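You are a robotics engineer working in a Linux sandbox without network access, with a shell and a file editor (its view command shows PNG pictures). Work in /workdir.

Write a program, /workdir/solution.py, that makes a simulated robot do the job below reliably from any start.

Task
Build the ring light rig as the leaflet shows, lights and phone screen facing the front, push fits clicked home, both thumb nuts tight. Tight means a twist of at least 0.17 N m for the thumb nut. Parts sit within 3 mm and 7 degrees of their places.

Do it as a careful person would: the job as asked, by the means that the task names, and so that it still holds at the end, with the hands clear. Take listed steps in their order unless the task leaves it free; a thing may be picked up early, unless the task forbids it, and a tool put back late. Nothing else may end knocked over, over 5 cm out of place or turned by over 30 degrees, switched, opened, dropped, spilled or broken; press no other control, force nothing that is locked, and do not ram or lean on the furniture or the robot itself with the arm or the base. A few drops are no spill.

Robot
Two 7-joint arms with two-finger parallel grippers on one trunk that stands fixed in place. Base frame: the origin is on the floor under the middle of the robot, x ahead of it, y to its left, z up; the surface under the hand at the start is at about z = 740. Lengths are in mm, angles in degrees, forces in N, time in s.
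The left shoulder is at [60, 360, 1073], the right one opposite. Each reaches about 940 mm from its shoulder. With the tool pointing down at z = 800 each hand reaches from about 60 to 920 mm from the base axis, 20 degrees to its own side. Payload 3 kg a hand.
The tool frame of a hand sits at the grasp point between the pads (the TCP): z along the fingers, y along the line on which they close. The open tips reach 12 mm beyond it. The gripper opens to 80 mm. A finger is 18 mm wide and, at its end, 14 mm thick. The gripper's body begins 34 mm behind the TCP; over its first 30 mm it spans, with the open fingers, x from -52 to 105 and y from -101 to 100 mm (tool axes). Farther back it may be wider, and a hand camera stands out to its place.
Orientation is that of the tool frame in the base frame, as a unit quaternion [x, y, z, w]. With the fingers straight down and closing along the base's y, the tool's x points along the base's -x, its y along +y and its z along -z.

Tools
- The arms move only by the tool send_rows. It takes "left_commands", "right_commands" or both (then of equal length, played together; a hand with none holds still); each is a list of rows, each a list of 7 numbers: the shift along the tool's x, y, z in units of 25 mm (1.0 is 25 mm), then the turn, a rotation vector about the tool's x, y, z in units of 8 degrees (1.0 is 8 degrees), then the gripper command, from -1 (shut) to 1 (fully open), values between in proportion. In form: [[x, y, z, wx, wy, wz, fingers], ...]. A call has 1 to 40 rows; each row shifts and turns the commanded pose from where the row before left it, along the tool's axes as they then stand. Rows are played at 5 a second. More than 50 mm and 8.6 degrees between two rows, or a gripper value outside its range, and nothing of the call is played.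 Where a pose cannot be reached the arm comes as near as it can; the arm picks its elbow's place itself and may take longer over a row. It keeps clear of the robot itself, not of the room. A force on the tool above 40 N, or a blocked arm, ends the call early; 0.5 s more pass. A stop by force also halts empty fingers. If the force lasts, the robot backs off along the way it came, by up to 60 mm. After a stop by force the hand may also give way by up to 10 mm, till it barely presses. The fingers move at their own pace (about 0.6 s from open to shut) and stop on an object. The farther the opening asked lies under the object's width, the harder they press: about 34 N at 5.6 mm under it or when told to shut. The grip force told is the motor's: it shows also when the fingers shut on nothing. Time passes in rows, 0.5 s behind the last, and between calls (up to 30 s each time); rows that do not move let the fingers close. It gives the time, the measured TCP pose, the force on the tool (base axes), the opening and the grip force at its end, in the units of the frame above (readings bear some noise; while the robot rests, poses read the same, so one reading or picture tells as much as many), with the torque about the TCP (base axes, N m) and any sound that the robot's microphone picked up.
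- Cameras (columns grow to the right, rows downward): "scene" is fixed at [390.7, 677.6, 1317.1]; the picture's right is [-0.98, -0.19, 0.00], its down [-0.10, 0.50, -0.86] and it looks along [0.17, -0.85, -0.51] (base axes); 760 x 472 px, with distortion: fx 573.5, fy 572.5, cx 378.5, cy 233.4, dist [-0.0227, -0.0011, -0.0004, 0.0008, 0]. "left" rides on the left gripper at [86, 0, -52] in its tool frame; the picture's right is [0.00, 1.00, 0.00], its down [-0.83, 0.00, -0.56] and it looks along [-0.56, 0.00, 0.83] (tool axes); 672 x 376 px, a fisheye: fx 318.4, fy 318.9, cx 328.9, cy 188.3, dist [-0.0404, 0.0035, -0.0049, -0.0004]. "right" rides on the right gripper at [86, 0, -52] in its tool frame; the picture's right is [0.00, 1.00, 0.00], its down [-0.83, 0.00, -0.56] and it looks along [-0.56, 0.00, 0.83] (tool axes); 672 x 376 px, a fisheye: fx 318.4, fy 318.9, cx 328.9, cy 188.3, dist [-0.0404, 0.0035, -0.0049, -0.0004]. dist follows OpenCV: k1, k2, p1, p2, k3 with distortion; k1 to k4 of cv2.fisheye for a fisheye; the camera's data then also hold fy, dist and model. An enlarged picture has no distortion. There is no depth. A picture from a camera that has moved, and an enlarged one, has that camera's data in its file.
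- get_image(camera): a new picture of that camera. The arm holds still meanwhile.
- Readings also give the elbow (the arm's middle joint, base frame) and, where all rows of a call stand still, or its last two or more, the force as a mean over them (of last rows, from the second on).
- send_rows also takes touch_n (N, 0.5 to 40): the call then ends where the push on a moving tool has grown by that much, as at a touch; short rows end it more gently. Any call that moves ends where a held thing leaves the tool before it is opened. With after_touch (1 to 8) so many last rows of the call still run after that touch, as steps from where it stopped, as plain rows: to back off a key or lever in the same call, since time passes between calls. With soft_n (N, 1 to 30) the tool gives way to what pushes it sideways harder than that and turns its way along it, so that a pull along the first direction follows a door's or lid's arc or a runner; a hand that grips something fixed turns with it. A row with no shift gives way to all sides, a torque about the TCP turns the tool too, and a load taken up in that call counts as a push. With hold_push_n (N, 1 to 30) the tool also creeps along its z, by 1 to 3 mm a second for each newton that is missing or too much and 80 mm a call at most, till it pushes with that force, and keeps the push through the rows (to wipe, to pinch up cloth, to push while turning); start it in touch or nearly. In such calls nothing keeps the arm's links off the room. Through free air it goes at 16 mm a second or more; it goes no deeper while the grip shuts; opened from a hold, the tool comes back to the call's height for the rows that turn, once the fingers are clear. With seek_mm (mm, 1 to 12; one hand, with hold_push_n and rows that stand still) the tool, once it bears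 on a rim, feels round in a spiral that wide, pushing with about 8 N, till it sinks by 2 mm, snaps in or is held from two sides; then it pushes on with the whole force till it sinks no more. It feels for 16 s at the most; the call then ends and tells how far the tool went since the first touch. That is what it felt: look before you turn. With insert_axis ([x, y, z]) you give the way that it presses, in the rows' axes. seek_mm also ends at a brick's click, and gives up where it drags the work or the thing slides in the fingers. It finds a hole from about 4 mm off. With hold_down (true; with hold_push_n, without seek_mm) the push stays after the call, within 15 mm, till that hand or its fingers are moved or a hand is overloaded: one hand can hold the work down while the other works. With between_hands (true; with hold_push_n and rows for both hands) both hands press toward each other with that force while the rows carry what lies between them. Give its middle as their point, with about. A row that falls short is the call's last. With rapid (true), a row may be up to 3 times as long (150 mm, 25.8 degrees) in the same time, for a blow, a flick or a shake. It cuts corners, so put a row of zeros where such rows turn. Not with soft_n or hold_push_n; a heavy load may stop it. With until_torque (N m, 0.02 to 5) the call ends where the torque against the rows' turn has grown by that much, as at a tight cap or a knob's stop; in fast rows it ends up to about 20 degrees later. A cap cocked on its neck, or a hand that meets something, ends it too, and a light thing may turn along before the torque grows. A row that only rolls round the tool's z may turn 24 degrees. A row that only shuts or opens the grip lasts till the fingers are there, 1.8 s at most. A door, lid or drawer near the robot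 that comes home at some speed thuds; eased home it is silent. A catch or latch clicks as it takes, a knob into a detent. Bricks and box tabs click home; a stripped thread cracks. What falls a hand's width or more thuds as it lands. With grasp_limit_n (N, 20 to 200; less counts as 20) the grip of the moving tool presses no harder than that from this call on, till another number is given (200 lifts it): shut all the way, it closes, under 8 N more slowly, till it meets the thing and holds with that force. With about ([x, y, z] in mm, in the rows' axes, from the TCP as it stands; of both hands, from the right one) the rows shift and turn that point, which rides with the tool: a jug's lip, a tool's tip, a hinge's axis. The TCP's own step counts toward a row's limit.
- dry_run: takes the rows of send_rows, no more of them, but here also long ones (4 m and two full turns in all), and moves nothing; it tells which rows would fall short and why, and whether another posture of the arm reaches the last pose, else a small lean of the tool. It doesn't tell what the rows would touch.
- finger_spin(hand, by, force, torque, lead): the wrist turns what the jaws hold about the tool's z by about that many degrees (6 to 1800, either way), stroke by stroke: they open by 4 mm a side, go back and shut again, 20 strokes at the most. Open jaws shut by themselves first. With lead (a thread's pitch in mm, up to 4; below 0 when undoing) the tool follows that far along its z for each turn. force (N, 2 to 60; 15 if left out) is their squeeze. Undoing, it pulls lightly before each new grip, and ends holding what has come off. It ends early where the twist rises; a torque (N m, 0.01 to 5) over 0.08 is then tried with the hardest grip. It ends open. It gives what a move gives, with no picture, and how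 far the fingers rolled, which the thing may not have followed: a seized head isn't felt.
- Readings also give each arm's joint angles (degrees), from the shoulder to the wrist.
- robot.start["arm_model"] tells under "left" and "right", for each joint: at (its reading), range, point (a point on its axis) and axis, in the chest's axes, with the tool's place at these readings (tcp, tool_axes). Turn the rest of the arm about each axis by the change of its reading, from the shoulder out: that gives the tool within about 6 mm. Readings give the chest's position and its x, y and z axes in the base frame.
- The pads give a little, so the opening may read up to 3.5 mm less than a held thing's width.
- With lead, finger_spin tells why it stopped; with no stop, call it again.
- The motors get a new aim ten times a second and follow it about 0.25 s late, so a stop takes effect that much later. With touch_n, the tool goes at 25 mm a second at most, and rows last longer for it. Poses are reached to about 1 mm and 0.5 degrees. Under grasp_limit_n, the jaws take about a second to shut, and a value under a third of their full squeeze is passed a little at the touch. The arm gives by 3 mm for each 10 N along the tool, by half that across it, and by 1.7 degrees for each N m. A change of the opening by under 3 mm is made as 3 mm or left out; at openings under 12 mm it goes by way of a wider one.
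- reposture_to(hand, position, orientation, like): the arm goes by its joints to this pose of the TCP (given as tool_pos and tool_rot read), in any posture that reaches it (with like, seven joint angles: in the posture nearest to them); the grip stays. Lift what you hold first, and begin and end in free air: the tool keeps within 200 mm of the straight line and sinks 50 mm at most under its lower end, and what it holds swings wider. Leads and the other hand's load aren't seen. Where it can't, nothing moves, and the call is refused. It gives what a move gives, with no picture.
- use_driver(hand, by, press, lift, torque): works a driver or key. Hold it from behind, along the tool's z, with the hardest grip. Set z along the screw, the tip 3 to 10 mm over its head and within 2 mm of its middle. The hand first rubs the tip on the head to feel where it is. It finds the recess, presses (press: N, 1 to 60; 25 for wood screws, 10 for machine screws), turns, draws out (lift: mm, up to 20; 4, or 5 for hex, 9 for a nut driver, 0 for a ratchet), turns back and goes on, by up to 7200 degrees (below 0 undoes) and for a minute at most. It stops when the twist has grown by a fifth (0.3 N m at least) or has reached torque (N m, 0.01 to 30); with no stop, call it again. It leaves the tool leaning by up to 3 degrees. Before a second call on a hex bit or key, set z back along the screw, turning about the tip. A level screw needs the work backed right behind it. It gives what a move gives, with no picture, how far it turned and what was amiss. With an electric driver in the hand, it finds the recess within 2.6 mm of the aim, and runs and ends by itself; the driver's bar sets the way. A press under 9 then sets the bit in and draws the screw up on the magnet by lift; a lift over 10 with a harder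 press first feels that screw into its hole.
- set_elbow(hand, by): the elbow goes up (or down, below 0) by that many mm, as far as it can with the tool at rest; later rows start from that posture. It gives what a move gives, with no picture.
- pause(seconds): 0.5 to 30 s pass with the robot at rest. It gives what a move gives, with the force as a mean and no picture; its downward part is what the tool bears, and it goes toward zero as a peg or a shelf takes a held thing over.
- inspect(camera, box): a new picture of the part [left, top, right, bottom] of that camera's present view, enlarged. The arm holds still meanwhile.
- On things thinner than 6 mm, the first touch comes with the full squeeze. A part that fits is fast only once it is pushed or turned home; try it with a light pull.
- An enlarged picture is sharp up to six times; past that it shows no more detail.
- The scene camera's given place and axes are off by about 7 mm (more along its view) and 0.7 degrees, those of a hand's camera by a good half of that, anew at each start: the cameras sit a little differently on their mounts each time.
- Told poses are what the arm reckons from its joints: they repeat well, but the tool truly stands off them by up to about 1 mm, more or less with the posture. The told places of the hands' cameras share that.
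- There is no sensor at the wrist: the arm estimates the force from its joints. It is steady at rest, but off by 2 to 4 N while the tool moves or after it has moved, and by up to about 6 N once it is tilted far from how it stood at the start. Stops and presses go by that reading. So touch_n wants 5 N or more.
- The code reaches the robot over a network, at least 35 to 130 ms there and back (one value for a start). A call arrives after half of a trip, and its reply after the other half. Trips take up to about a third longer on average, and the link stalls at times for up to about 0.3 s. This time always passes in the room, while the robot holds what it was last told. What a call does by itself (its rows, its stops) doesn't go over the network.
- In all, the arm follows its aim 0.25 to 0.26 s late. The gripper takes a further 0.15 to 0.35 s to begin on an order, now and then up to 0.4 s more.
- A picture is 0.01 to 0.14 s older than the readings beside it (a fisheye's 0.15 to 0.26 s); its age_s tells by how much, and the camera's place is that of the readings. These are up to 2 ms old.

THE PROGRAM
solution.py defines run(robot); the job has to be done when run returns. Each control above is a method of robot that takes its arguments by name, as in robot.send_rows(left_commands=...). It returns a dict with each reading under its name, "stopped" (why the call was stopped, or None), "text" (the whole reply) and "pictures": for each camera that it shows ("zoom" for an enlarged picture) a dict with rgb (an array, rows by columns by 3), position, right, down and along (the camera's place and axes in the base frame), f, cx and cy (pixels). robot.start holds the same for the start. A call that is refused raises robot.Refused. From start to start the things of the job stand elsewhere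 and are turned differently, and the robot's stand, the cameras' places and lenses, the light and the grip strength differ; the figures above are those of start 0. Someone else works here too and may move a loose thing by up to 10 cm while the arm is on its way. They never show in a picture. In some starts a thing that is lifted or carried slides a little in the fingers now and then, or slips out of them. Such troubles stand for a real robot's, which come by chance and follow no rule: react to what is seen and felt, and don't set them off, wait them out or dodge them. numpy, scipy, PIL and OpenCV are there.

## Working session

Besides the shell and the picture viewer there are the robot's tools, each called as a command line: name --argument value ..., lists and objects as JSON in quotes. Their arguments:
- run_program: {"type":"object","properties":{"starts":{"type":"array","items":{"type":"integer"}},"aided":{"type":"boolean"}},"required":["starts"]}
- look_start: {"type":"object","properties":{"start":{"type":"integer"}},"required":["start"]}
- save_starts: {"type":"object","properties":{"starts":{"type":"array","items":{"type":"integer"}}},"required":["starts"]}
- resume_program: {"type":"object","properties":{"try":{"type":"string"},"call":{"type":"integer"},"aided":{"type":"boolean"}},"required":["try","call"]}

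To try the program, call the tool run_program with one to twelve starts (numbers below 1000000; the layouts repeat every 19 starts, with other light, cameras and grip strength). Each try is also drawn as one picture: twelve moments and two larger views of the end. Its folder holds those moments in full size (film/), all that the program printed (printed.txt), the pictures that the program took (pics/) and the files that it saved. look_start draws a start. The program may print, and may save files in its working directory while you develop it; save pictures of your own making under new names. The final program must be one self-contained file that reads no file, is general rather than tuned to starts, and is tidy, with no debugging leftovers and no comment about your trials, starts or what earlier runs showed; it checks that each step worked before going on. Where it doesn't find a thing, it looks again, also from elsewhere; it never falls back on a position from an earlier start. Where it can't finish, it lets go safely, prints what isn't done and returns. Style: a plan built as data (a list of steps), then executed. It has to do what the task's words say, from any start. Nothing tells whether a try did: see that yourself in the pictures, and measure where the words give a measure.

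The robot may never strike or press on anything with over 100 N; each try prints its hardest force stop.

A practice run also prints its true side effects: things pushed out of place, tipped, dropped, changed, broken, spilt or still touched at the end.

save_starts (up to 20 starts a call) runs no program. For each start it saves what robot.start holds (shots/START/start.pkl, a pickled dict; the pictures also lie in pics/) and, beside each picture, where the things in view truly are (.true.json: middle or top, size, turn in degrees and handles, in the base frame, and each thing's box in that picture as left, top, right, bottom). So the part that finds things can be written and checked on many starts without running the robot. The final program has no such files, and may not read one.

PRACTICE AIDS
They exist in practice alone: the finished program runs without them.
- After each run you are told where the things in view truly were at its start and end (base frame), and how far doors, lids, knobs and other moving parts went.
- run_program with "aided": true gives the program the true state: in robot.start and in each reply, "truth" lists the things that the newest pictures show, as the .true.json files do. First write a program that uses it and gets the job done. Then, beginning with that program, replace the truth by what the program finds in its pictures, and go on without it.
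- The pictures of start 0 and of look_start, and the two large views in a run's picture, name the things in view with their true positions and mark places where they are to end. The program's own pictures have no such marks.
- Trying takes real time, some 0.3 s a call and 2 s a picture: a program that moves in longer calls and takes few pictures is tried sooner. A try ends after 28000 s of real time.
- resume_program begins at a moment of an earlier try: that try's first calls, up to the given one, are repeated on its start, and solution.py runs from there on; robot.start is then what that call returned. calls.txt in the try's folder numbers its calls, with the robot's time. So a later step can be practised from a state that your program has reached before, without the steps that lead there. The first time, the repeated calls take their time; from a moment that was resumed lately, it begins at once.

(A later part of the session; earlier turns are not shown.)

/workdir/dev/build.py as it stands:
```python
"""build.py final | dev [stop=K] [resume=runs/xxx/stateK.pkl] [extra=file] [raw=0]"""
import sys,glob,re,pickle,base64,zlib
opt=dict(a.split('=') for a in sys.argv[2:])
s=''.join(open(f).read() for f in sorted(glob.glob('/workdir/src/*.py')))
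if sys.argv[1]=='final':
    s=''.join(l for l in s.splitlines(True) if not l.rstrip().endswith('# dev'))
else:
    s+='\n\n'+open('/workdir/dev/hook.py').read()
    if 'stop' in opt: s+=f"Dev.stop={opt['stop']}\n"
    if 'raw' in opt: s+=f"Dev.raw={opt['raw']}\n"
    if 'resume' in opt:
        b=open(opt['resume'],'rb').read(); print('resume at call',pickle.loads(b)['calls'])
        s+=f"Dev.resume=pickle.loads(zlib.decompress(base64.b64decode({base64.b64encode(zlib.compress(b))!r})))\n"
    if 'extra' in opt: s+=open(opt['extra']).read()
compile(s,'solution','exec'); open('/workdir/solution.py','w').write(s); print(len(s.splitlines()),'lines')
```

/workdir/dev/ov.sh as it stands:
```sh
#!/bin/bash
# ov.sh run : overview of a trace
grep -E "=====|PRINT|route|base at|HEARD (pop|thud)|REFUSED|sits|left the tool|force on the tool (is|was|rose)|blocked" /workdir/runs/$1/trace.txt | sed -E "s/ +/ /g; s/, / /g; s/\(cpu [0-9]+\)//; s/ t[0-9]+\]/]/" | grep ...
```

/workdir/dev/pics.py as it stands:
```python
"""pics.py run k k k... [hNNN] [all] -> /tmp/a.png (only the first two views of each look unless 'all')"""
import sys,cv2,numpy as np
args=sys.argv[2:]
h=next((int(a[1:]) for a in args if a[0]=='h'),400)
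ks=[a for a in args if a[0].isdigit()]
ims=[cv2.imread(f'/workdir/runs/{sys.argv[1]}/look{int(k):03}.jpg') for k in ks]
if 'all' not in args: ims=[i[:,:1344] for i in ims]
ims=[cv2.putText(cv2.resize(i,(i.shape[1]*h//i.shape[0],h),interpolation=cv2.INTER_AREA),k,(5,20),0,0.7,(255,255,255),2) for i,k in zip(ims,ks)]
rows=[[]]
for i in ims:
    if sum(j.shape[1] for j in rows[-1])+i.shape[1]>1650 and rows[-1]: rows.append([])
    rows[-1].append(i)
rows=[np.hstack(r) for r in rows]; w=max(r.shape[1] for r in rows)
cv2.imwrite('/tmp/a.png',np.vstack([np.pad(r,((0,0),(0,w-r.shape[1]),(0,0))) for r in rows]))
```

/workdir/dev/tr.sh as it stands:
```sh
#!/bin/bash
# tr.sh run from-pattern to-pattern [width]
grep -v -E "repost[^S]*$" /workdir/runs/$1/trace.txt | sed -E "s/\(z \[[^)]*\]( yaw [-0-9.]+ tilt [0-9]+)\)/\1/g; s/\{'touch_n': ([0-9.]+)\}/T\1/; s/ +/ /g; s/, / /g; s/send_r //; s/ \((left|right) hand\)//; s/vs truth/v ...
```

View /workdir/runs/028_start8/film.png

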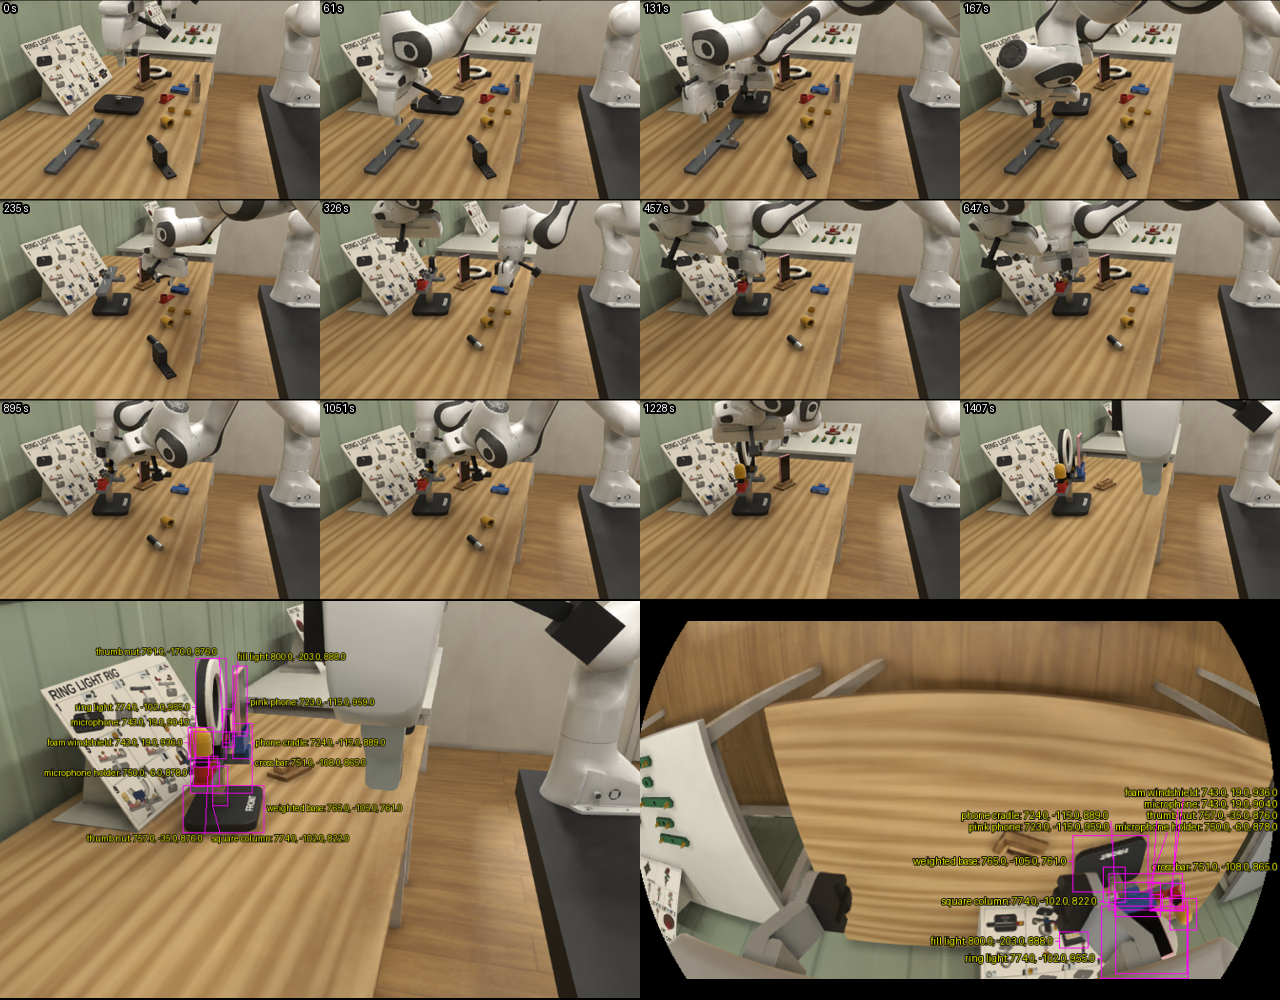

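```bash
cd /workdir; sed -n 1,120p src/20_parts.py; sed -n 143,178p src/20_parts.py
```

```text
# ---------------------------------------------------------------------------------------------
# The parts. Each has its own frame: z up and the front toward -y, as it sits in the finished rig
# ---------------------------------------------------------------------------------------------

Pinch = namedtuple("Pinch", "centre across width cost", defaults=[0.0])
Grasps = namedtuple("Grasps", "poses widths costs")


class Kind:
    """What is known of a kind of thing: its shape, into how many equal turns about z it is symmetric,
    where the fingers may pinch it, and a hull to keep clear of."""

    def __init__(self, shape, turns=1, pinches=(), hull=None, rests=None, yaws=range(0, 360, 15), soft=False, light=True):
        self.shape, self.hull, self.pinches, self.yaws = shape, hull or shape, pinches, yaws
        self.symmetry = np.array([turn(Z, 360 * k / turns) for k in range(turns)])
        self.round = turns > 4
        self.weight_at, self.soft, self.light = shape.skin.mean(0), soft, light
        if rests is not None:
            self.rests = rests

    def twin(self, T, near):
        """Of the poses that its symmetry makes the same as T, the one that is turned most like `near`."""
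        twins = T @ self.symmetry
        return twins[np.argmax(np.sum(twins[:, :3, :3] * near[:3, :3], (1, 2)))]

    @cached_property
    def rests(self):
        """The poses in which it can lie still on the plane z = 0."""
        hull, found = ConvexHull(self.shape.points), []
        for plane in hull.equations[np.argsort(-(hull.equations[:, :3] @ self.weight_at + hull.equations[:, 3]))]:
            alike = lambda d: (abs(angle_between(d, Z) - angle_between(plane[:3], Z)) if self.round else
                               min(angle_between(S[:3, :3] @ d, plane[:3]) for S in self.symmetry)) < 12
            down = np.array([0, np.hypot(*plane[:2]), plane[2]]) if self.round else plane[:3]
            T = shift(z=-plane[3]) @ align(down, -Z)
            points, weight = apply(T, self.shape.points), apply(T, self.weight_at)
            foot = ConvexHull(points[points[:, 2] < 0.6, :2]).equations
            inset = -np.max(foot[:, :2] @ weight[:2] + foot[:, 2])
            if inset > (0 if self.round else 0.1 * weight[2]) and not any(alike(d) for d, _ in found):
                found.append((plane[:3], T))
        return [T for _, T in found]

    @cached_property
    def grasps(self):
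        """Tool poses in the thing's frame (but for its symmetry) in which the hand is clear of it."""
        found = []
        for pinch in self.pinches:
            across = unit(pinch.across)
            first = unit(np.cross(across, np.cross(Z if abs(across[2]) < 0.99 else X, across)))
            for lean, side, back in itertools.product(range(0, 360, 15), (1, -1), (0, 3, 6, 9)):
                T = pose(pinch.centre, axes(turn(across, lean)[:3, :3] @ first, side * across)) @ shift(z=-back)
                found.append((T, pinch.width, pinch.cost + 0.1 * back))
        grasps = Grasps(*map(np.array, zip(*found)))
        centres, radii = hand_balls(grasps.poses, np.minimum(grasps.widths + 8, 80))
        return pick_out(grasps, clearance(centres, radii, [(self.hull, np.eye(4))], 2) > 0.5)

    @cached_property
    def outer_points(self):
        """A few hundred points that stand for it when it is carried."""
        corners = np.unique(np.round(self.hull.points / 3), axis=0, return_index=True)[1]
        return np.vstack([self.hull.points[corners], self.hull.skin[::max(1, len(self.hull.skin) // 250)]])


def pick_out(table, rows):
    """These rows of a tuple of equally long arrays."""
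    return type(table)(*(column[rows] for column in table))


def square_mark(half, z, facing):
    return level(outline(half, half), z), facing * Z


def round_mark(radius, z, facing, x=0.0):
    return level(circle(radius), z, x), facing * Z


def base():
    slab = Solid([level(outline(90 - inset, 70 - inset, 24.5 - inset, 4), z) for inset, z in
                  [(1.5, 0), (0, 1.5), (0, 18.5), (1.5, 20)]], "black", crease=70)
    text = box((-40, 40), (-61, -43), (20, 20.02), "print")
    shape = Shape([slab, peg(8, (20, 42), "steel", y=10), text], step=4)
    return Kind(shape, rests=[np.eye(4)], light=False, pinches=[Pinch((0, 10, 34), X, 16), Pinch((0, 10, 34), Y, 16)])


def column():
    shape = Shape([box((-12, 12), (-12, 12), (0, 90), "steel"), peg(7, (90, 124), "steel")], [square_mark(9, 0, -1)])
    return Kind(shape, turns=4, pinches=[
        Pinch((0, 0, 105), X, 14), Pinch((0, 0, 74), X, 24, 0.2), Pinch((0, 0, 45), X, 24, 0.4)])


def bar():
    solids = [box((-145, 145), (-18, 18), (0, 12), "grey"), box((-14, 14), (-66, -18), (0, 12), "grey"),
              peg(7, (12, 30), "steel", y=-52)]
    solids += [lathe([(2.7, 12), (2.7, 31)], "steel", x=x, n=12) for x in (-70, 70)]
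    solids += [box((95 * s, 145 * s), (15 * t, 18 * t), (12, 16), "grey") for s in (-1, 1) for t in (-1, 1)]
    pinches = [Pinch((s * x, 0, 7), Y, 36, cost) for s in (-1, 1) for x, cost in [(28, 0), (48, 0.5), (110, 3)]]
    return Kind(Shape(solids, [square_mark(7.3, 12, 1), square_mark(7.3, 0, -1)], step=3),
                pinches=pinches + [Pinch((0, -33, 7), X, 28, 0.6), Pinch((0, 8, 6), Z, 12, 3)])


def holder():
    shape = Shape([box((-75, 14), (-14, 14), (0, 6), "red"), lathe([(15.2, 6), (15.2, 32)], "red", x=-56)],
                  [square_mark(3.55, 6, 1), square_mark(3.55, 0, -1), round_mark(11.6, 32, 1, -56)])
    return Kind(shape, pinches=[
        Pinch((-56, 0, 19), Y, 30), Pinch((-56, 0, 20), X, 30, 0.5), Pinch((-18, 0, 4), Y, 28, 2), Pinch((-14, 0, 3), Z, 6, 1), Pinch((-56, 0, 16), Z, 32, 1)])


def fill_light():
    solids = [box((-14, 74.5), (-14, 14), (0, 6), "black"), box((35.5, 81.5), (-13, 13), (6, 52), "black", 1.6),
              box((37.5, 79.5), (-13.1, -13), (8.5, 49), "print")]
    return Kind(Shape(solids, [square_mark(3.55, 6, 1), square_mark(3.55, 0, -1)]), pinches=[
        Pinch((50, 0, 36), Y, 26), Pinch((68, 0, 36), Y, 26, 0.4), Pinch((58.5, 0, 32), X, 46, 0.8),
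        Pinch((56, 0, 26), Z, 52, 1), Pinch((14, 0, 3), Z, 6, 1.5)])


def thumb_nut():
    shape = Shape([lathe([(7.8, 0), (7.8, 4)], "yellow"), lathe([(13.3, 4), (13.3, 16)], "yellow")],
                  [round_mark(3.3, 16, 1), round_mark(4.1, 0, -1)])
    return Kind(shape, turns=12, pinches=[Pinch((0, 0, 12), X, 25), Pinch((7, 0, 8), Z, 16, 1)])


    pinches = []
    for spoke in circle(1, 12):
        outward = np.array([spoke[0], 0, spoke[1]])
        centre = 66 * outward + (0, 0, 105.7)
        pinches += [Pinch(centre, across, width, abs(centre[0]) / 40 + centre[2] / 300) for across, width in [(outward, 26), (Y, 24)]]
    return Kind(shape, pinches=pinches, hull=Shape([stem] + band(16, [((-12, 12), "black")]), step=4))


def cradle():
    shape = Shape([box((-14, 14), (-14, 14), (0, 20), "blue"), box((-39.5, 39.5), (-9, 9), (20, 54), "blue")],
                  [square_mark(8.4, 0, -1), (level(outline(36.5, 6), 54), Z)])
    return Kind(shape, turns=2, pinches=[
        Pinch((0, -3, 7), X, 28), Pinch((0, 3, 7), X, 28), Pinch((0, 0, 10), Y, 28, 0.3), Pinch((0, 0, 40), Y, 18),
        Pinch((27, 0, 40), Y, 18, 0.8), Pinch((27, 0, 37), Z, 34, 1)])


def phone():
    solids = [box((-35, 35), (-4.5, 4.5), (0, 142), "pink", 2), box((-32, 32), (-4.6, -4.5), (3.5, 138), "black")]
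    kind = Kind(Shape(solids, [(upright(circle(3, 12) + (0, 133), -4.7), -Y)], step=3), pinches=[
        Pinch((0, 0, 128), Y, 9), Pinch((0, 0, 120), X, 70, 0.5), Pinch((0, 0, 85), X, 70, 0.5), Pinch((0, 0, 14), Y, 9, 1),
        Pinch((22, 0, 85), Y, 9, 1), Pinch((-22, 0, 85), Y, 9, 1)])
    kind.rests = [shift(z=12), shift(z=4.5) @ turn(X, -90), shift(z=4.5) @ turn(X, 90)]
    return kind


def phone_rest():
    return Kind(Shape([box((-50, 50), (-30, 30), (0, 12), "wood"), box((-44, 44), (-13, 13), (12, 30), "wood")], step=3), rests=[np.eye(4)])


def leaflet():
    prism = lambda side, colour: Solid([[(x, y, z) for y, z in side] for x in (-210, 210)], colour)
    sheet, stand = [(-96, 0), (-95, 0), (57, 265), (56, 265)], [(-95, 0), (96, 0), (57, 265)]
    return Kind(Shape([prism(sheet, "paper")], step=8), rests=[np.eye(4)], yaws=range(-135, -44, 15),
                hull=Shape([prism(sheet, "paper"), prism(stand, "paper")], step=20))
```

```bash
cd /workdir && python3 dev/build.py dev; cp -r src /tmp/src_A; df -h /workdir | tail -1; du -sh runs | tail -1
```

```text
2340 lines
/dev/vda        252G  3.7G   78G   5% /
2.2G	runs
```

run_program --starts '[19,20,21,22,24,6,26,28,30,31,17,18]' --aided true

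```text
start 19: the program ran to its end; ended at 1514 s after 717 calls; force stops 1, the hardest at 41 N; side effects: none; picture: runs/029_start19/film.png
truly, at the start (base frame, mm): weighted base middle [657.0, -228.0, 761.0], turned 176.0 degrees; cross bar middle [736.0, 108.0, 756.0], turned 96.0 degrees; microphone holder middle [618.0, 104.0, 756.0], turned 28.0 degrees; fill light middle [469.0, 69.0, 766.0], turned -107.0 degrees; pink phone middle [807.0, -416.0, 823.0], turned -121.0 degrees; square column middle [486.0, -412.0, 802.0], turned -116.0 degrees; thumb nut middle [513.0, -171.0, 748.0], turned -102.0 degrees; thumb nut middle [471.0, -267.0, 748.0], turned 29.0 degrees; microphone middle [811.0, -160.0, 751.0], turned -176.0 degrees; foam windshield middle [590.0, -104.0, 758.0], turned 126.0 degrees; ring light middle [603.0, -602.0, 752.0], turned -56.0 degrees; phone cradle middle [638.0, -390.0, 753.0], turned 110.0 degrees; phone rest middle [807.0, -416.0, 755.0], turned -121.0 degrees
truly, at the end (base frame, mm): weighted base middle [660.0, -217.0, 761.0], turned -121.0 degrees; cross bar middle [648.0, -209.0, 865.0], turned -121.0 degrees; microphone holder middle [720.0, -137.0, 878.0], turned -122.0 degrees; fill light middle [614.0, -311.0, 888.0], turned -121.0 degrees; pink phone middle [622.0, -195.0, 959.0], turned -119.0 degrees; square column middle [669.0, -222.0, 822.0], turned -121.0 degrees; thumb nut middle [704.0, -162.0, 876.0], turned -109.0 degrees; thumb nut middle [632.0, -281.0, 876.0], turned 20.0 degrees; microphone middle [733.0, -115.0, 904.0], turned 120.0 degrees; foam windshield middle [732.0, -115.0, 936.0], turned 89.0 degrees; ring light middle [668.0, -222.0, 955.0], turned -120.0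 degrees; phone cradle middle [623.0, -195.0, 889.0], turned 61.0 degrees
second thumb nut: the second thumb nut slipped out of the fingers
The rig is built.

start 20: the program ran to its end; ended at 1445 s after 694 calls; force stops 1, the hardest at 41 N; side effects: none; picture: runs/029_start20/film.png
truly, at the start (base frame, mm): weighted base middle [706.0, -244.0, 761.0], turned 64.0 degrees; cross bar middle [702.0, -45.0, 756.0], turned 177.0 degrees; microphone holder middle [451.0, -159.0, 756.0], turned -106.0 degrees; fill light middle [499.0, 124.0, 766.0], turned -102.0 degrees; pink phone middle [676.0, -448.0, 823.0], turned -61.0 degrees; square column middle [573.0, -419.0, 802.0], turned -123.0 degrees; thumb nut middle [552.0, -213.0, 748.0], turned 33.0 degrees; thumb nut middle [555.0, -323.0, 748.0], turned -131.0 degrees; microphone middle [473.0, 12.0, 751.0], turned 21.0 degrees; foam windshield middle [769.0, 124.0, 758.0], turned -164.0 degrees; ring light middle [741.0, -602.0, 752.0], turned -90.0 degrees; phone cradle middle [515.0, -550.0, 753.0], turned -62.0 degrees; phone rest middle [676.0, -448.0, 755.0], turned -61.0 degrees
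truly, at the end (base frame, mm): weighted base middle [725.0, -230.0, 761.0], turned -106.0 degrees; cross bar middle [712.0, -226.0, 865.0], turned -105.0 degrees; microphone holder middle [760.0, -136.0, 878.0], turned -105.0 degrees; fill light middle [707.0, -333.0, 888.0], turned -105.0 degrees; pink phone middle [684.0, -218.0, 959.0], turned -105.0 degrees; square column middle [735.0, -232.0, 822.0], turned -106.0 degrees; thumb nut middle [753.0, -165.0, 876.0], turned 49.0 degrees; thumb nut middle [717.0, -300.0, 876.0], turned -99.0 degrees; microphone middle [766.0, -112.0, 904.0], turned 133.0 degrees; foam windshield middle [766.0, -112.0, 936.0], turned -174.0 degrees; ring light middle [735.0, -232.0, 955.0], turned -106.0 degrees; phone cradle middle [684.0, -219.0, 889.0], turned 75.0 degrees
foam windshield: the foam windshield has not clicked home
the fingers shut to 0 mm and did not find the ring light
ring light: the ring light slipped out of the fingers
The rig is built.

start 21: the program ran to its end; ended at 1685 s after 818 calls; force stops 1, the hardest at 42 N; side effects: none; picture: runs/029_start21/film.png
truly, at the start (base frame, mm): weighted base middle [674.0, -246.0, 761.0], turned 179.0 degrees; cross bar middle [687.0, 94.0, 756.0], turned 106.0 degrees; microphone holder middle [564.0, -358.0, 756.0], turned -7.0 degrees; fill light middle [516.0, 88.0, 766.0], turned -154.0 degrees; pink phone middle [718.0, -420.0, 823.0], turned -66.0 degrees; square column middle [478.0, -417.0, 802.0], turned -86.0 degrees; thumb nut middle [539.0, -226.0, 748.0], turned -50.0 degrees; thumb nut middle [428.0, -228.0, 748.0], turned -82.0 degrees; microphone middle [733.0, -116.0, 751.0], turned -47.0 degrees; foam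 windshield middle [558.0, -114.0, 758.0], turned 12.0 degrees; ring light middle [603.0, -592.0, 752.0], turned -88.0 degrees; phone cradle middle [425.0, -525.0, 753.0], turned 1.0 degrees; phone rest middle [718.0, -420.0, 755.0], turned -66.0 degrees
truly, at the end (base frame, mm): weighted base middle [707.0, -240.0, 761.0], turned -124.0 degrees; cross bar middle [696.0, -231.0, 865.0], turned -127.0 degrees; microphone holder middle [776.0, -166.0, 878.0], turned -127.0 degrees; fill light middle [653.0, -329.0, 888.0], turned -127.0 degrees; pink phone middle [673.0, -214.0, 959.0], turned 55.0 degrees; square column middle [716.0, -246.0, 822.0], turned -125.0 degrees; thumb nut middle [757.0, -190.0, 876.0], turned -63.0 degrees; thumb nut middle [673.0, -302.0, 876.0], turned 135.0 degrees; microphone middle [791.0, -146.0, 904.0], turned 107.0 degrees; foam windshield middle [790.0, -146.0, 936.0], turned 114.0 degrees; ring light middle [716.0, -246.0, 955.0], turned -125.0 degrees; phone cradle middle [674.0, -214.0, 889.0], turned 55.0 degrees
cross bar: the cross bar sits askew
cross bar: the cross bar has slid too far in the fingers
foam windshield: the foam windshield has not clicked home
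foam windshield: the foam windshield has not clicked home
ring light: the column cannot be made out
The rig is built.

start 22: the program ran to its end; ended at 1485 s after 700 calls; force stops 0; side effects: none; picture: runs/029_start22/film.png
truly, at the start (base frame, mm): weighted base middle [750.0, -257.0, 761.0], turned -74.0 degrees; cross bar middle [804.0, 95.0, 756.0], turned 91.0 degrees; microphone holder middle [547.0, -122.0, 756.0], turned 48.0 degrees; fill light middle [643.0, 71.0, 766.0], turned 6.0 degrees; pink phone middle [778.0, -444.0, 823.0], turned -79.0 degrees; square column middle [487.0, -346.0, 802.0], turned -65.0 degrees; thumb nut middle [653.0, -94.0, 748.0], turned -8.0 degrees; thumb nut middle [540.0, -261.0, 748.0], turned -155.0 degrees; microphone middle [502.0, -8.0, 751.0], turned -51.0 degrees; foam windshield middle [706.0, 227.0, 758.0], turned -140.0 degrees; ring light middle [683.0, -593.0, 752.0], turned -90.0 degrees; phone cradle middle [673.0, -424.0, 753.0], turned 21.0 degrees; phone rest middle [778.0, -444.0, 755.0], turned -79.0 degrees
truly, at the end (base frame, mm): weighted base middle [719.0, -230.0, 761.0], turned -105.0 degrees; cross bar middle [705.0, -226.0, 865.0], turned -105.0 degrees; microphone holder middle [754.0, -136.0, 878.0], turned -105.0 degrees; fill light middle [700.0, -333.0, 888.0], turned -105.0 degrees; pink phone middle [677.0, -218.0, 959.0], turned -103.0 degrees; square column middle [729.0, -232.0, 822.0], turned -15.0 degrees; thumb nut middle [747.0, -165.0, 876.0], turned -40.0 degrees; thumb nut middle [710.0, -300.0, 876.0], turned -117.0 degrees; microphone middle [761.0, -112.0, 904.0], turned -166.0 degrees; foam windshield middle [760.0, -112.0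, 936.0], turned 138.0 degrees; ring light middle [729.0, -232.0, 955.0], turned -105.0 degrees; phone cradle middle [678.0, -218.0, 889.0], turned 77.0 degrees
microphone holder: the microphone holder sits askew
microphone holder: the microphone holder sits askew
The rig is built.

start 24: the program ran to its end; ended at 1495 s after 694 calls; force stops 0; side effects: none; picture: runs/029_start24/film.png
truly, at the start (base frame, mm): weighted base middle [627.0, -161.0, 761.0], turned -96.0 degrees; cross bar middle [713.0, 151.0, 756.0], turned -89.0 degrees; microphone holder middle [492.0, -71.0, 756.0], turned 65.0 degrees; fill light middle [568.0, 115.0, 766.0], turned -1.0 degrees; pink phone middle [630.0, -342.0, 823.0], turned -66.0 degrees; square column middle [451.0, -309.0, 802.0], turned -119.0 degrees; thumb nut middle [511.0, -285.0, 748.0], turned 36.0 degrees; thumb nut middle [460.0, -199.0, 748.0], turned 17.0 degrees; microphone middle [847.0, 17.0, 751.0], turned -104.0 degrees; foam windshield middle [620.0, 6.0, 758.0], turned 170.0 degrees; ring light middle [676.0, -547.0, 752.0], turned -76.0 degrees; phone cradle middle [735.0, -342.0, 753.0], turned 108.0 degrees; phone rest middle [630.0, -342.0, 755.0], turned -66.0 degrees
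truly, at the end (base frame, mm): weighted base middle [686.0, -101.0, 761.0], turned -121.0 degrees; cross bar middle [674.0, -94.0, 865.0], turned -121.0 degrees; microphone holder middle [745.0, -20.0, 878.0], turned -121.0 degrees; fill light middle [641.0, -196.0, 888.0], turned -121.0 degrees; pink phone middle [649.0, -79.0, 959.0], turned -121.0 degrees; square column middle [694.0, -106.0, 822.0], turned -121.0 degrees; thumb nut middle [659.0, -166.0, 876.0], turned 48.0 degrees; thumb nut middle [730.0, -46.0, 876.0], turned -96.0 degrees; microphone middle [757.0, 2.0, 904.0], turned 138.0 degrees; foam windshield middle [757.0, 2.0, 936.0], turned 148.0 degrees; ring light middle [694.0, -106.0, 955.0], turned -121.0 degrees; phone cradle middle [649.0, -80.0, 889.0], turned 59.0 degrees
first thumb nut: the first thumb nut slipped out of the fingers
the fingers shut to 26 mm and did not find the foam windshield
The rig is built.

start 6: the program ran to its end; ended at 1413 s after 634 calls; force stops 0; side effects: none; picture: runs/029_start6/film.png
truly, at the start (base frame, mm): weighted base middle [511.0, -158.0, 761.0], turned 79.0 degrees; cross bar middle [690.0, 64.0, 756.0], turned 89.0 degrees; microphone holder middle [463.0, 141.0, 756.0], turned 7.0 degrees; fill light middle [363.0, 167.0, 766.0], turned -99.0 degrees; pink phone middle [592.0, -354.0, 823.0], turned -95.0 degrees; square column middle [492.0, -310.0, 802.0], turned -69.0 degrees; thumb nut middle [346.0, -192.0, 748.0], turned 120.0 degrees; thumb nut middle [346.0, -266.0, 748.0], turned 35.0 degrees; microphone middle [361.0, -59.0, 751.0], turned -145.0 degrees; foam windshield middle [556.0, 23.0, 758.0], turned 168.0 degrees; ring light middle [567.0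, -500.0, 752.0], turned -90.0 degrees; phone cradle middle [396.0, -432.0, 753.0], turned 122.0 degrees; phone rest middle [592.0, -354.0, 755.0], turned -95.0 degrees
truly, at the end (base frame, mm): weighted base middle [571.0, -176.0, 761.0], turned -120.0 degrees; cross bar middle [559.0, -169.0, 865.0], turned -120.0 degrees; microphone holder middle [629.0, -94.0, 878.0], turned -120.0 degrees; fill light middle [528.0, -271.0, 888.0], turned -120.0 degrees; pink phone middle [534.0, -155.0, 959.0], turned -118.0 degrees; square column middle [580.0, -181.0, 822.0], turned -30.0 degrees; thumb nut middle [614.0, -120.0, 876.0], turned 135.0 degrees; thumb nut middle [545.0, -242.0, 876.0], turned 46.0 degrees; microphone middle [641.0, -72.0, 904.0], turned -59.0 degrees; foam windshield middle [641.0, -72.0, 936.0], turned -59.0 degrees; ring light middle [580.0, -181.0, 955.0], turned -121.0 degrees; phone cradle middle [534.0, -155.0, 889.0], turned 61.0 degrees; phone rest middle [592.0, -354.0, 755.0], turned -95.0 degrees
The rig is built.

start 26: the program ran to its end; ended at 1478 s after 693 calls; force stops 0; side effects: none; picture: runs/029_start26/film.png
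truly, at the start (base frame, mm): weighted base middle [675.0, -222.0, 761.0], turned -12.0 degrees; cross bar middle [739.0, 40.0, 756.0], turned -99.0 degrees; microphone holder middle [575.0, 59.0, 756.0], turned -6.0 degrees; fill light middle [413.0, 58.0, 766.0], turned -88.0 degrees; pink phone middle [662.0, -425.0, 823.0], turned -127.0 degrees; square column middle [481.0, -305.0, 802.0], turned -107.0 degrees; thumb nut middle [426.0, -212.0, 748.0], turned -75.0 degrees; thumb nut middle [435.0, -377.0, 748.0], turned 138.0 degrees; microphone middle [506.0, -135.0, 751.0], turned 171.0 degrees; foam windshield middle [479.0, -30.0, 758.0], turned 32.0 degrees; ring light middle [627.0, -604.0, 752.0], turned -106.0 degrees; phone cradle middle [382.0, -465.0, 753.0], turned 82.0 degrees; phone rest middle [662.0, -425.0, 755.0], turned -127.0 degrees
truly, at the end (base frame, mm): weighted base middle [621.0, -210.0, 761.0], turned -121.0 degrees; cross bar middle [608.0, -203.0, 865.0], turned -120.0 degrees; microphone holder middle [679.0, -130.0, 878.0], turned -120.0 degrees; fill light middle [576.0, -305.0, 888.0], turned -120.0 degrees; pink phone middle [584.0, -188.0, 959.0], turned -120.0 degrees; square column middle [629.0, -215.0, 822.0], turned -121.0 degrees; thumb nut middle [594.0, -276.0, 876.0], turned -122.0 degrees; thumb nut middle [664.0, -155.0, 876.0], turned 169.0 degrees; microphone middle [692.0, -108.0, 904.0], turned 88.0 degrees; foam windshield middle [691.0, -108.0, 936.0], turned 151.0 degrees; ring light middle [629.0, -215.0, 955.0], turned -121.0 degrees; phone cradle middle [584.0, -189.0, 889.0], turned 60.0 degrees
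microphone holder: the microphone holder slipped out of the fingers
foam windshield: the foam windshield sits askew
The rig is built.

start 28: the program ran to its end; ended at 1421 s after 654 calls; force stops 0; side effects: none; picture: runs/029_start28/film.png
truly, at the start (base frame, mm): weighted base middle [721.0, -195.0, 761.0], turned 142.0 degrees; cross bar middle [863.0, 164.0, 756.0], turned 127.0 degrees; microphone holder middle [492.0, 65.0, 756.0], turned 173.0 degrees; fill light middle [515.0, 178.0, 766.0], turned -92.0 degrees; pink phone middle [741.0, -390.0, 823.0], turned -87.0 degrees; square column middle [485.0, -366.0, 802.0], turned -118.0 degrees; thumb nut middle [517.0, -179.0, 748.0], turned -55.0 degrees; thumb nut middle [554.0, -239.0, 748.0], turned -24.0 degrees; microphone middle [661.0, -23.0, 751.0], turned -119.0 degrees; foam windshield middle [574.0, 224.0, 758.0], turned 115.0 degrees; ring light middle [659.0, -554.0, 752.0], turned -95.0 degrees; phone cradle middle [632.0, -400.0, 753.0], turned 105.0 degrees; phone rest middle [741.0, -390.0, 755.0], turned -87.0 degrees
truly, at the end (base frame, mm): weighted base middle [751.0, -116.0, 761.0], turned -120.0 degrees; cross bar middle [739.0, -109.0, 865.0], turned -120.0 degrees; microphone holder middle [810.0, -35.0, 878.0], turned -121.0 degrees; fill light middle [707.0, -211.0, 888.0], turned -120.0 degrees; pink phone middle [714.0, -95.0, 960.0], turned -123.0 degrees; square column middle [760.0, -121.0, 822.0], turned -120.0 degrees; thumb nut middle [725.0, -182.0, 876.0], turned -14.0 degrees; thumb nut middle [795.0, -61.0, 876.0], turned 85.0 degrees; microphone middle [822.0, -13.0, 904.0], turned 149.0 degrees; foam windshield middle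 [822.0, -13.0, 936.0], turned 164.0 degrees; ring light middle [760.0, -121.0, 955.0], turned -120.0 degrees; phone cradle middle [715.0, -95.0, 890.0], turned 57.0 degrees
first thumb nut: the first thumb nut slipped out of the fingers
phone cradle: the left arm finds no clear way
phone cradle: the left arm finds no clear way
phone cradle: the left arm finds no clear way
phone cradle: the left arm finds no clear way
phone cradle: the left arm finds no clear way
Not done: phone cradle

start 30: the program ran to its end; ended at 1231 s after 518 calls; force stops 0; side effects: none; picture: runs/029_start30/film.png
truly, at the start (base frame, mm): weighted base middle [819.0, -212.0, 761.0], turned 114.0 degrees; cross bar middle [722.0, 3.0, 756.0], turned -178.0 degrees; microphone holder middle [652.0, -240.0, 756.0], turned -17.0 degrees; fill light middle [501.0, 36.0, 766.0], turned 64.0 degrees; pink phone middle [800.0, -438.0, 823.0], turned -80.0 degrees; square column middle [487.0, -337.0, 802.0], turned -98.0 degrees; thumb nut middle [524.0, -135.0, 748.0], turned -36.0 degrees; thumb nut middle [498.0, -225.0, 748.0], turned 169.0 degrees; microphone middle [640.0, -135.0, 751.0], turned -116.0 degrees; foam windshield middle [509.0, -77.0, 758.0], turned -165.0 degrees; ring light middle [723.0, -611.0, 752.0], turned -83.0 degrees; phone cradle middle [631.0, -446.0, 753.0], turned 141.0 degrees; phone rest middle [800.0, -438.0, 755.0], turned -80.0 degrees
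truly, at the end (base frame, mm): weighted base middle [800.0, -217.0, 761.0], turned -92.0 degrees; cross bar middle [787.0, -217.0, 866.0], turned -91.0 degrees; microphone holder middle [813.0, -118.0, 878.0], turned -92.0 degrees; fill light middle [808.0, -322.0, 888.0], turned -92.0 degrees; pink phone middle [800.0, -438.0, 823.0], turned -80.0 degrees; square column middle [810.0, -217.0, 822.0], turned -91.0 degrees; thumb nut middle [812.0, -148.0, 876.0], turned -51.0 degrees; thumb nut middle [809.0, -288.0, 876.0], turned -130.0 degrees; microphone middle [814.0, -93.0, 904.0], turned 147.0 degrees; foam windshield middle [814.0, -93.0, 937.0], turned -151.0 degrees; ring light middle [723.0, -611.0, 752.0], turned -83.0 degrees; phone cradle middle [631.0, -446.0, 753.0], turned 141.0 degrees
foam windshield: the foam windshield sits askew
foam windshield: the microphone cannot be made out
foam windshield: the microphone cannot be made out
foam windshield: the microphone cannot be made out
foam windshield: the microphone cannot be made out
the foam windshield is no longer where it was
Not done: foam windshield, ring light, phone cradle, phone

start 31: the program ran to its end; ended at 1349 s after 627 calls; force stops 0; side effects: none; picture: runs/029_start31/film.png
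truly, at the start (base frame, mm): weighted base middle [516.0, -74.0, 761.0], turned -9.0 degrees; cross bar middle [630.0, 204.0, 756.0], turned 83.0 degrees; microphone holder middle [546.0, -215.0, 756.0], turned -1.0 degrees; fill light middle [338.0, 144.0, 766.0], turned -90.0 degrees; pink phone middle [662.0, -272.0, 823.0], turned -53.0 degrees; square column middle [428.0, -262.0, 802.0], turned -63.0 degrees; thumb nut middle [383.0, -18.0, 748.0], turned 11.0 degrees; thumb nut middle [366.0, -229.0, 748.0], turned 27.0 degrees; microphone middle [492.0, 82.0, 751.0], turned -20.0 degrees; foam windshield middle [520.0, 230.0, 758.0], turned -62.0 degrees; ring light middle [582.0, -489.0, 752.0], turned -90.0 degrees; phone cradle middle [431.0, -340.0, 753.0], turned 30.0 degrees; phone rest middle [662.0, -272.0, 755.0], turned -53.0 degrees; leaflet middle [854.0, -83.0, 873.0], turned -89.0 degrees
truly, at the end (base frame, mm): weighted base middle [496.0, -66.0, 761.0], turned -121.0 degrees; cross bar middle [483.0, -59.0, 865.0], turned -121.0 degrees; microphone holder middle [555.0, 15.0, 878.0], turned -121.0 degrees; fill light middle [451.0, -161.0, 888.0], turned -121.0 degrees; pink phone middle [458.0, -44.0, 959.0], turned -122.0 degrees; square column middle [504.0, -71.0, 822.0], turned -31.0 degrees; thumb nut middle [468.0, -131.0, 876.0], turned -37.0 degrees; thumb nut middle [540.0, -11.0, 876.0], turned 45.0 degrees; microphone middle [568.0, 37.0, 904.0], turned -37.0 degrees; foam windshield middle [567.0, 37.0, 936.0], turned -29.0 degrees; ring light middle [504.0, -71.0, 955.0], turned -121.0 degrees; phone cradle middle [459.0, -44.0, 889.0], turned 58.0 degrees
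The rig is built.

start 17: the program ran to its end; ended at 1338 s after 530 calls; force stops 0; side effects: none; picture: runs/029_start17/film.png
truly, at the start (base frame, mm): weighted base middle [545.0, -118.0, 761.0], turned 86.0 degrees; cross bar middle [704.0, 265.0, 756.0], turned 146.0 degrees; microphone holder middle [452.0, 57.0, 756.0], turned 133.0 degrees; fill light middle [425.0, 263.0, 766.0], turned -94.0 degrees; pink phone middle [724.0, -281.0, 823.0], turned -108.0 degrees; square column middle [543.0, -254.0, 802.0], turned -102.0 degrees; thumb nut middle [406.0, -71.0, 748.0], turned -32.0 degrees; thumb nut middle [401.0, -134.0, 748.0], turned -11.0 degrees; microphone middle [735.0, -140.0, 751.0], turned -170.0 degrees; foam windshield middle [739.0, -14.0, 758.0], turned 132.0 degrees; ring light middle [664.0, -460.0, 752.0], turned -89.0 degrees; phone cradle middle [438.0, -299.0, 753.0], turned 25.0 degrees; phone rest middle [724.0, -281.0, 755.0], turned -108.0 degrees; leaflet middle [918.0, -149.0, 873.0], turned -95.0 degrees
truly, at the end (base frame, mm): weighted base middle [576.0, -19.0, 761.0], turned -120.0 degrees; cross bar middle [564.0, -12.0, 866.0], turned -121.0 degrees; microphone holder middle [635.0, 61.0, 882.0], turned -121.0 degrees; fill light middle [531.0, -114.0, 885.0], turned -121.0 degrees; pink phone middle [724.0, -281.0, 823.0], turned -108.0 degrees; square column middle [585.0, -24.0, 822.0], turned -120.0 degrees; thumb nut middle [620.0, 35.0, 879.0], turned -13.0 degrees; thumb nut middle [549.0, -85.0, 874.0], turned -11.0 degrees; microphone middle [627.0, -43.0, 771.0], turned 129.0 degrees; foam windshield middle [739.0, -14.0, 758.0], turned 132.0 degrees; ring light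 middle [664.0, -460.0, 752.0], turned -89.0 degrees; phone cradle middle [438.0, -299.0, 753.0], turned 25.0 degrees
microphone: the microphone slipped out of the fingers
microphone: the microphone is no longer where it was
microphone: the microphone is no longer where it was
microphone: the microphone is no longer where it was
microphone: the microphone is no longer where it was
Not done: microphone, foam windshield, ring light, phone cradle, phone

start 18: the program ran to its end; ended at 1068 s after 420 calls; force stops 0; side effects: none; picture: runs/029_start18/film.png
truly, at the start (base frame, mm): weighted base middle [550.0, -153.0, 761.0], turned -164.0 degrees; cross bar middle [621.0, 131.0, 756.0], turned -90.0 degrees; microphone holder middle [487.0, 98.0, 756.0], turned -140.0 degrees; fill light middle [354.0, 147.0, 766.0], turned -108.0 degrees; pink phone middle [497.0, -328.0, 823.0], turned -67.0 degrees; square column middle [383.0, -195.0, 802.0], turned -111.0 degrees; thumb nut middle [507.0, 19.0, 748.0], turned 149.0 degrees; thumb nut middle [412.0, -249.0, 748.0], turned -169.0 degrees; microphone middle [812.0, 132.0, 751.0], turned -114.0 degrees; foam windshield middle [537.0, 333.0, 758.0], turned 131.0 degrees; ring light middle [580.0, -496.0, 752.0], turned -81.0 degrees; phone cradle middle [376.0, -495.0, 753.0], turned 55.0 degrees; phone rest middle [497.0, -328.0, 755.0], turned -67.0 degrees; leaflet middle [848.0, -237.0, 873.0], turned -104.0 degrees
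truly, at the end (base frame, mm): weighted base middle [577.0, -137.0, 761.0], turned -120.0 degrees; cross bar middle [565.0, -130.0, 866.0], turned -120.0 degrees; microphone holder middle [636.0, -56.0, 883.0], turned -120.0 degrees; fill light middle [532.0, -233.0, 884.0], turned -121.0 degrees; pink phone middle [497.0, -328.0, 823.0], turned -67.0 degrees; square column middle [586.0, -142.0, 822.0], turned -120.0 degrees; thumb nut middle [621.0, -82.0, 879.0], turned 136.0 degrees; thumb nut middle [550.0, -203.0, 874.0], turned -161.0 degrees; microphone middle [879.0, 76.0, 751.0], turned -16.0 degrees; foam windshield middle [537.0, 333.0, 758.0], turned 131.0 degrees; ring light middle [580.0, -496.0, 752.0], turned -81.0 degrees; phone cradle middle [376.0, -495.0, 753.0], turned 55.0 degrees; phone rest middle [497.0, -328.0, 755.0], turned -67.0 degrees
microphone: no hand can get at the microphone
microphone: no hand can get at the microphone
microphone: no hand can get at the microphone
microphone: no hand can get at the microphone
microphone: no hand can get at the microphone
Not done: microphone, foam windshield, ring light, phone cradle, phone
```

```bash
cd /workdir
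dev/tr.sh 029_start21 "step 13" "" 200 | head -30; grep -E "survey" -A1 runs/029_start21/trace.txt | grep -o "phone [^;]*;" | head
```

```text
[771] ===== step 13 phone (cpu 314)
[771] route right 1.5 grasp [ -0. 0. 134.] [ 0. 0. -1.] w9
[776] r 1 -> [716.7 -420.1 956.0] F[1.1 0.2 0.5] M[0.0 0.04 0.08] w24.5/0
[778] #73 locate: phone NONE
[779] #74 search: phone [ 729. -413.8 823. ] vs [5. 4.2 0. ] yaw -68.0 tilt 5
[779] route right 1.8 grasp [ -2. 0. 137.] [ 0.3 0. -1. ] w9
[782] r 1 -> [736.4 -432.7 956.1] F[-0.1 -1.1 2.5] M[-0.05 -0.14 -0.04] w24.5/0
[784] #75 locate: phone [ 730.1 -415.4 823. ] vs [6.1 2.6 0. ] yaw -68.0 tilt 5
[785] r 4 T8.0 -> [730.6 -417.3 888.7] F[0.0 -0.4 -0.3] M[-0.16 -0.08 0.03] w24.5/0
[786] r 1 -> [730.7 -417.4 889.0] F[-0.1 -1.3 0.2] M[-0.08 -0.16 -0.02] w9.0/30
[787] r 4 -> [730.9 -417.3 928.9] F[1.6 -1.3 -2.1] M[0.07 0.04 -0.19] w9.0/30
[797] #76 fit [0.49 0.42] [0.52 0.48]: phone [ 673.7 -213.2 1017.1] vs [-0.3 -0.2 0.1] yaw 55.0 tilt 0; phone cradle [ 673.8 -214.9 889.7] vs [-0.2 0.1 0.7] yaw 55.0 tilt 0
[797] phone off [-1.3 -0.9 57.4 0.2 -0.1 -0.2]
[798] r 3 T8.0 -> [674.9 -214.2 1058.7] F[-1.2 -1.7 1.3] M[0.3 -0.25 -0.01] w9.0/30
[800] r 1 T8.0 -> [674.6 -213.7 1059.1] F[-1.3 -2.3 0.5] M[0.35 -0.2 -0.08] w9.0/30
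[805] #77 fit [0.43 0.42] [0.45 0.5 ]: phone [ 673. -214.3 992.9] vs [-1. 0.7 -0.1] yaw 55.0 tilt 1; phone cradle [ 673.6 -214.7 890.1] vs [-0.4 0.3 1.1] yaw 55.0 tilt 0
[805] phone off [-0.4 -1.1 32.7 -0.2 0.3 0.6]
[806] r 1 T8.0 -> [675.0 -213.4 1056.1] F[-2.3 -1.7 0.2] M[0.2 -0.29 -0.11] w9.0/30
[808] r 20 T8.0 -> [675.4 -213.3 1027.8] F[-1.2 -2.0 -0.4] M[0.25 -0.21 0.05] w9.0/30
[808] pushed [-0.4 0.3 1.6 0.1 0. 0. ]
[809] r 1 -> [675.4 -213.3 1028.0] F[-0.7 -2.5 1.1] M[0.27 -0.17 0.02] w21.0/0
[810] r 5 -> [684.3 -200.7 1085.6] F[-1.1 -0.9 -0.9] M[0.12 -0.14 -0.1] w21.0/0
[815] #78 fit [0.43 0.4 ] [0.44 0.5 ]: phone [ 673.1 -213.7 961. ] vs [0.1 0.3 2. ] yaw 55.0 tilt 1; phone cradle [ 673.4 -214.3 889.1] vs [-0.6 -0.3 0.1] yaw 55.0 tilt 1
[815] #79 fit [0.43 0.4 ] [0.44 0.5 ]: phone [ 673.1 -213.7 961. ] vs [0.1 0.3 2. ] yaw 55.0 tilt 1; phone cradle [ 673.4 -214.3 889.1] vs [-0.6 -0.3 0.1] yaw 55.0 tilt 1
[815] phone sits [-0.4 0.7 1.9 0.5 0. -0.1]
[818] PRINT The rig is built.
phone [-1.5  0.2  0. ] ;
phone cra [-2.1  0.4 -0.2] ;
phone [-1.2 -0.3  0. ] ;
phone cra [-2.4 -0.6 -0.2] ;
```

```bash
cd /workdir && python3 dev/pics.py 029_start21 73 74 75 77 h380; dev/ov.sh 029_start21 150 | head -60
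```

```text
[0] ===== step 0 table 
[32] ===== step 1 base 
[32] route right 0.0 grasp [ 0. 10. 34.] [ 0. 0. -1.] w16
[47] ===== step 2 loose parts 
[47] route right 0.3 grasp [ 0. -3. 52.] [ 0. 1. -0.] w22
[62] ===== step 3 column 
[62] route right 0.1 grasp [ 0. 0. 105.] [ 0. -0. -1.] w14
[106] column sits [ 0.1 0.1 0.2 -0.5 0. -1. ]
[106] ===== step 4 cross bar 
[106] route right 1.1 grasp [-30. 0. 16.] [ 0.3 0. -1. ] w36
[143] cross bar sits [ 0.4 0. 25.1 1.5 -6.9 0.5]
[143] PRINT cross bar: the cross bar sits askew
[143] route right 0.3 grasp [28. 0. 7.] [ 0. 0. -1.] w36
[182] PRINT cross bar: the cross bar has slid too far in the fingers
[193] route right 0.9 grasp [28. 0. 16.] [ 0. 0. -1.] w36
[231] cross bar sits [ 0.1 0.1 -0.6 -0.3 -0.2 0. ]
[231] ===== step 5 microphone holder 
[231] route right 0.7 grasp [-56. 0. 25.] [ 0. 0. -1.] w30
[267] microphone holder sits [ 1. -0.6 -0.4 0.8 -0.2 -0.3]
[267] ===== step 6 fill light 
[267] route right 0.8 grasp [50. 0. 36.] [-0.3 0. -1. ] w26
[304] fill light sits [-0.5 -0.9 0.2 0.6 0.2 0.9]
[304] ===== step 7 first thumb nut 
[304] route right 1.0 grasp [ 0. 0. 21.] [ 0. -0. -1.] w25
[343] first thumb nut sits [-0.2 0. 6. 0.4 -0.1 0. ]
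[408] first thumb nut sits [-0.3 0. 0. 0.5 -0.2 -0. ]
[408] ===== step 8 second thumb nut 
[408] route right 1.2 grasp [ 0. 0. 21.] [ 0. -0. -1.] w25
[445] second thumb nut sits [ 0.1 -0.1 6.2 0.1 -0.4 0. ]
[512] second thumb nut sits [ 0.2 -0. 0.2 0.3 -0.2 0. ]
[512] ===== step 9 microphone 
[512] route left 2.3 grasp [ 0. -6. 58.] [ 0. 0.7 -0.7] w22
[547] microphone sits [0.3 0.3 2. 0.4 0. 0. ]
[560] microphone sits [ 0.9 1.1 0.6 1.1 -1.2 -0. ]
[560] ===== step 10 foam windshield 
[560] route left 1.7 grasp [ 0. 0. 22.] [ 0. 0.7 -0.7] w38
[567] l send_r 1 -> [558.8 -113.2 758.8] F[1.7 0.4 1.3] M[-0.26 0.06 -0.12] w33.5/1 STOP row 1 (left hand): the held thing left the tool
[598] foam windshield sits [ 0.3 -0.3 1.6 -0.3 -0.1 0. ]
[610] foam windshield sits [ 0.3 -0.2 2.2 -0.6 1. 0. ]
[610] PRINT foam windshield: the foam windshield has not clicked home
[614] foam windshield sits [ 0.2 -0.3 2.2 -0.7 1.1 -0. ]
[629] foam windshield sits [ 0.3 -0.1 2.1 -0. 0.5 0. ]
[629] PRINT foam windshield: the foam windshield has not clicked home
[633] foam windshield sits [ 0.5 -0.3 2.1 -0.2 0.8 0. ]
[650] foam windshield sits [ 0.5 -2.4 1.3 0.6 -2.7 -0. ]
[650] ===== step 11 ring light 
[650] route right 4.6 grasp [ 0. -3. 172.] [ 0. 1. -0.] w26
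[670] PRINT ring light: the column cannot be made out
[713] ring light sits [ 0. 0.1 -0.1 -0.1 -0.1 -0.2]
[713] ===== step 12 phone cradle 
[713] route right 3.8 grasp [0. 6. 8.] [ 0. -1. -0.3] w28
[747] phone cradle sits [ 0.2 0.4 1.4 -1. 0.3 1.6]
[756] phone cradle sits [-0.2 -0. 1.3 0.1 0. 1.8]
[771] phone cradle sits [-0.3 -0.1 -0. 0.2 0. 1.8]
[771] ===== step 13 phone 
[771] route right 1.5 grasp [ -0. 0. 134.] [ 0. 0. -1.] w9
[779] route right 1.8 grasp [ -2. 0. 137.] [ 0.3 0. -1. ] w9
[815] phone sits [-0.4 0.7 1.9 0.5 0. -0.1]
[818] PRINT The rig is built.
```

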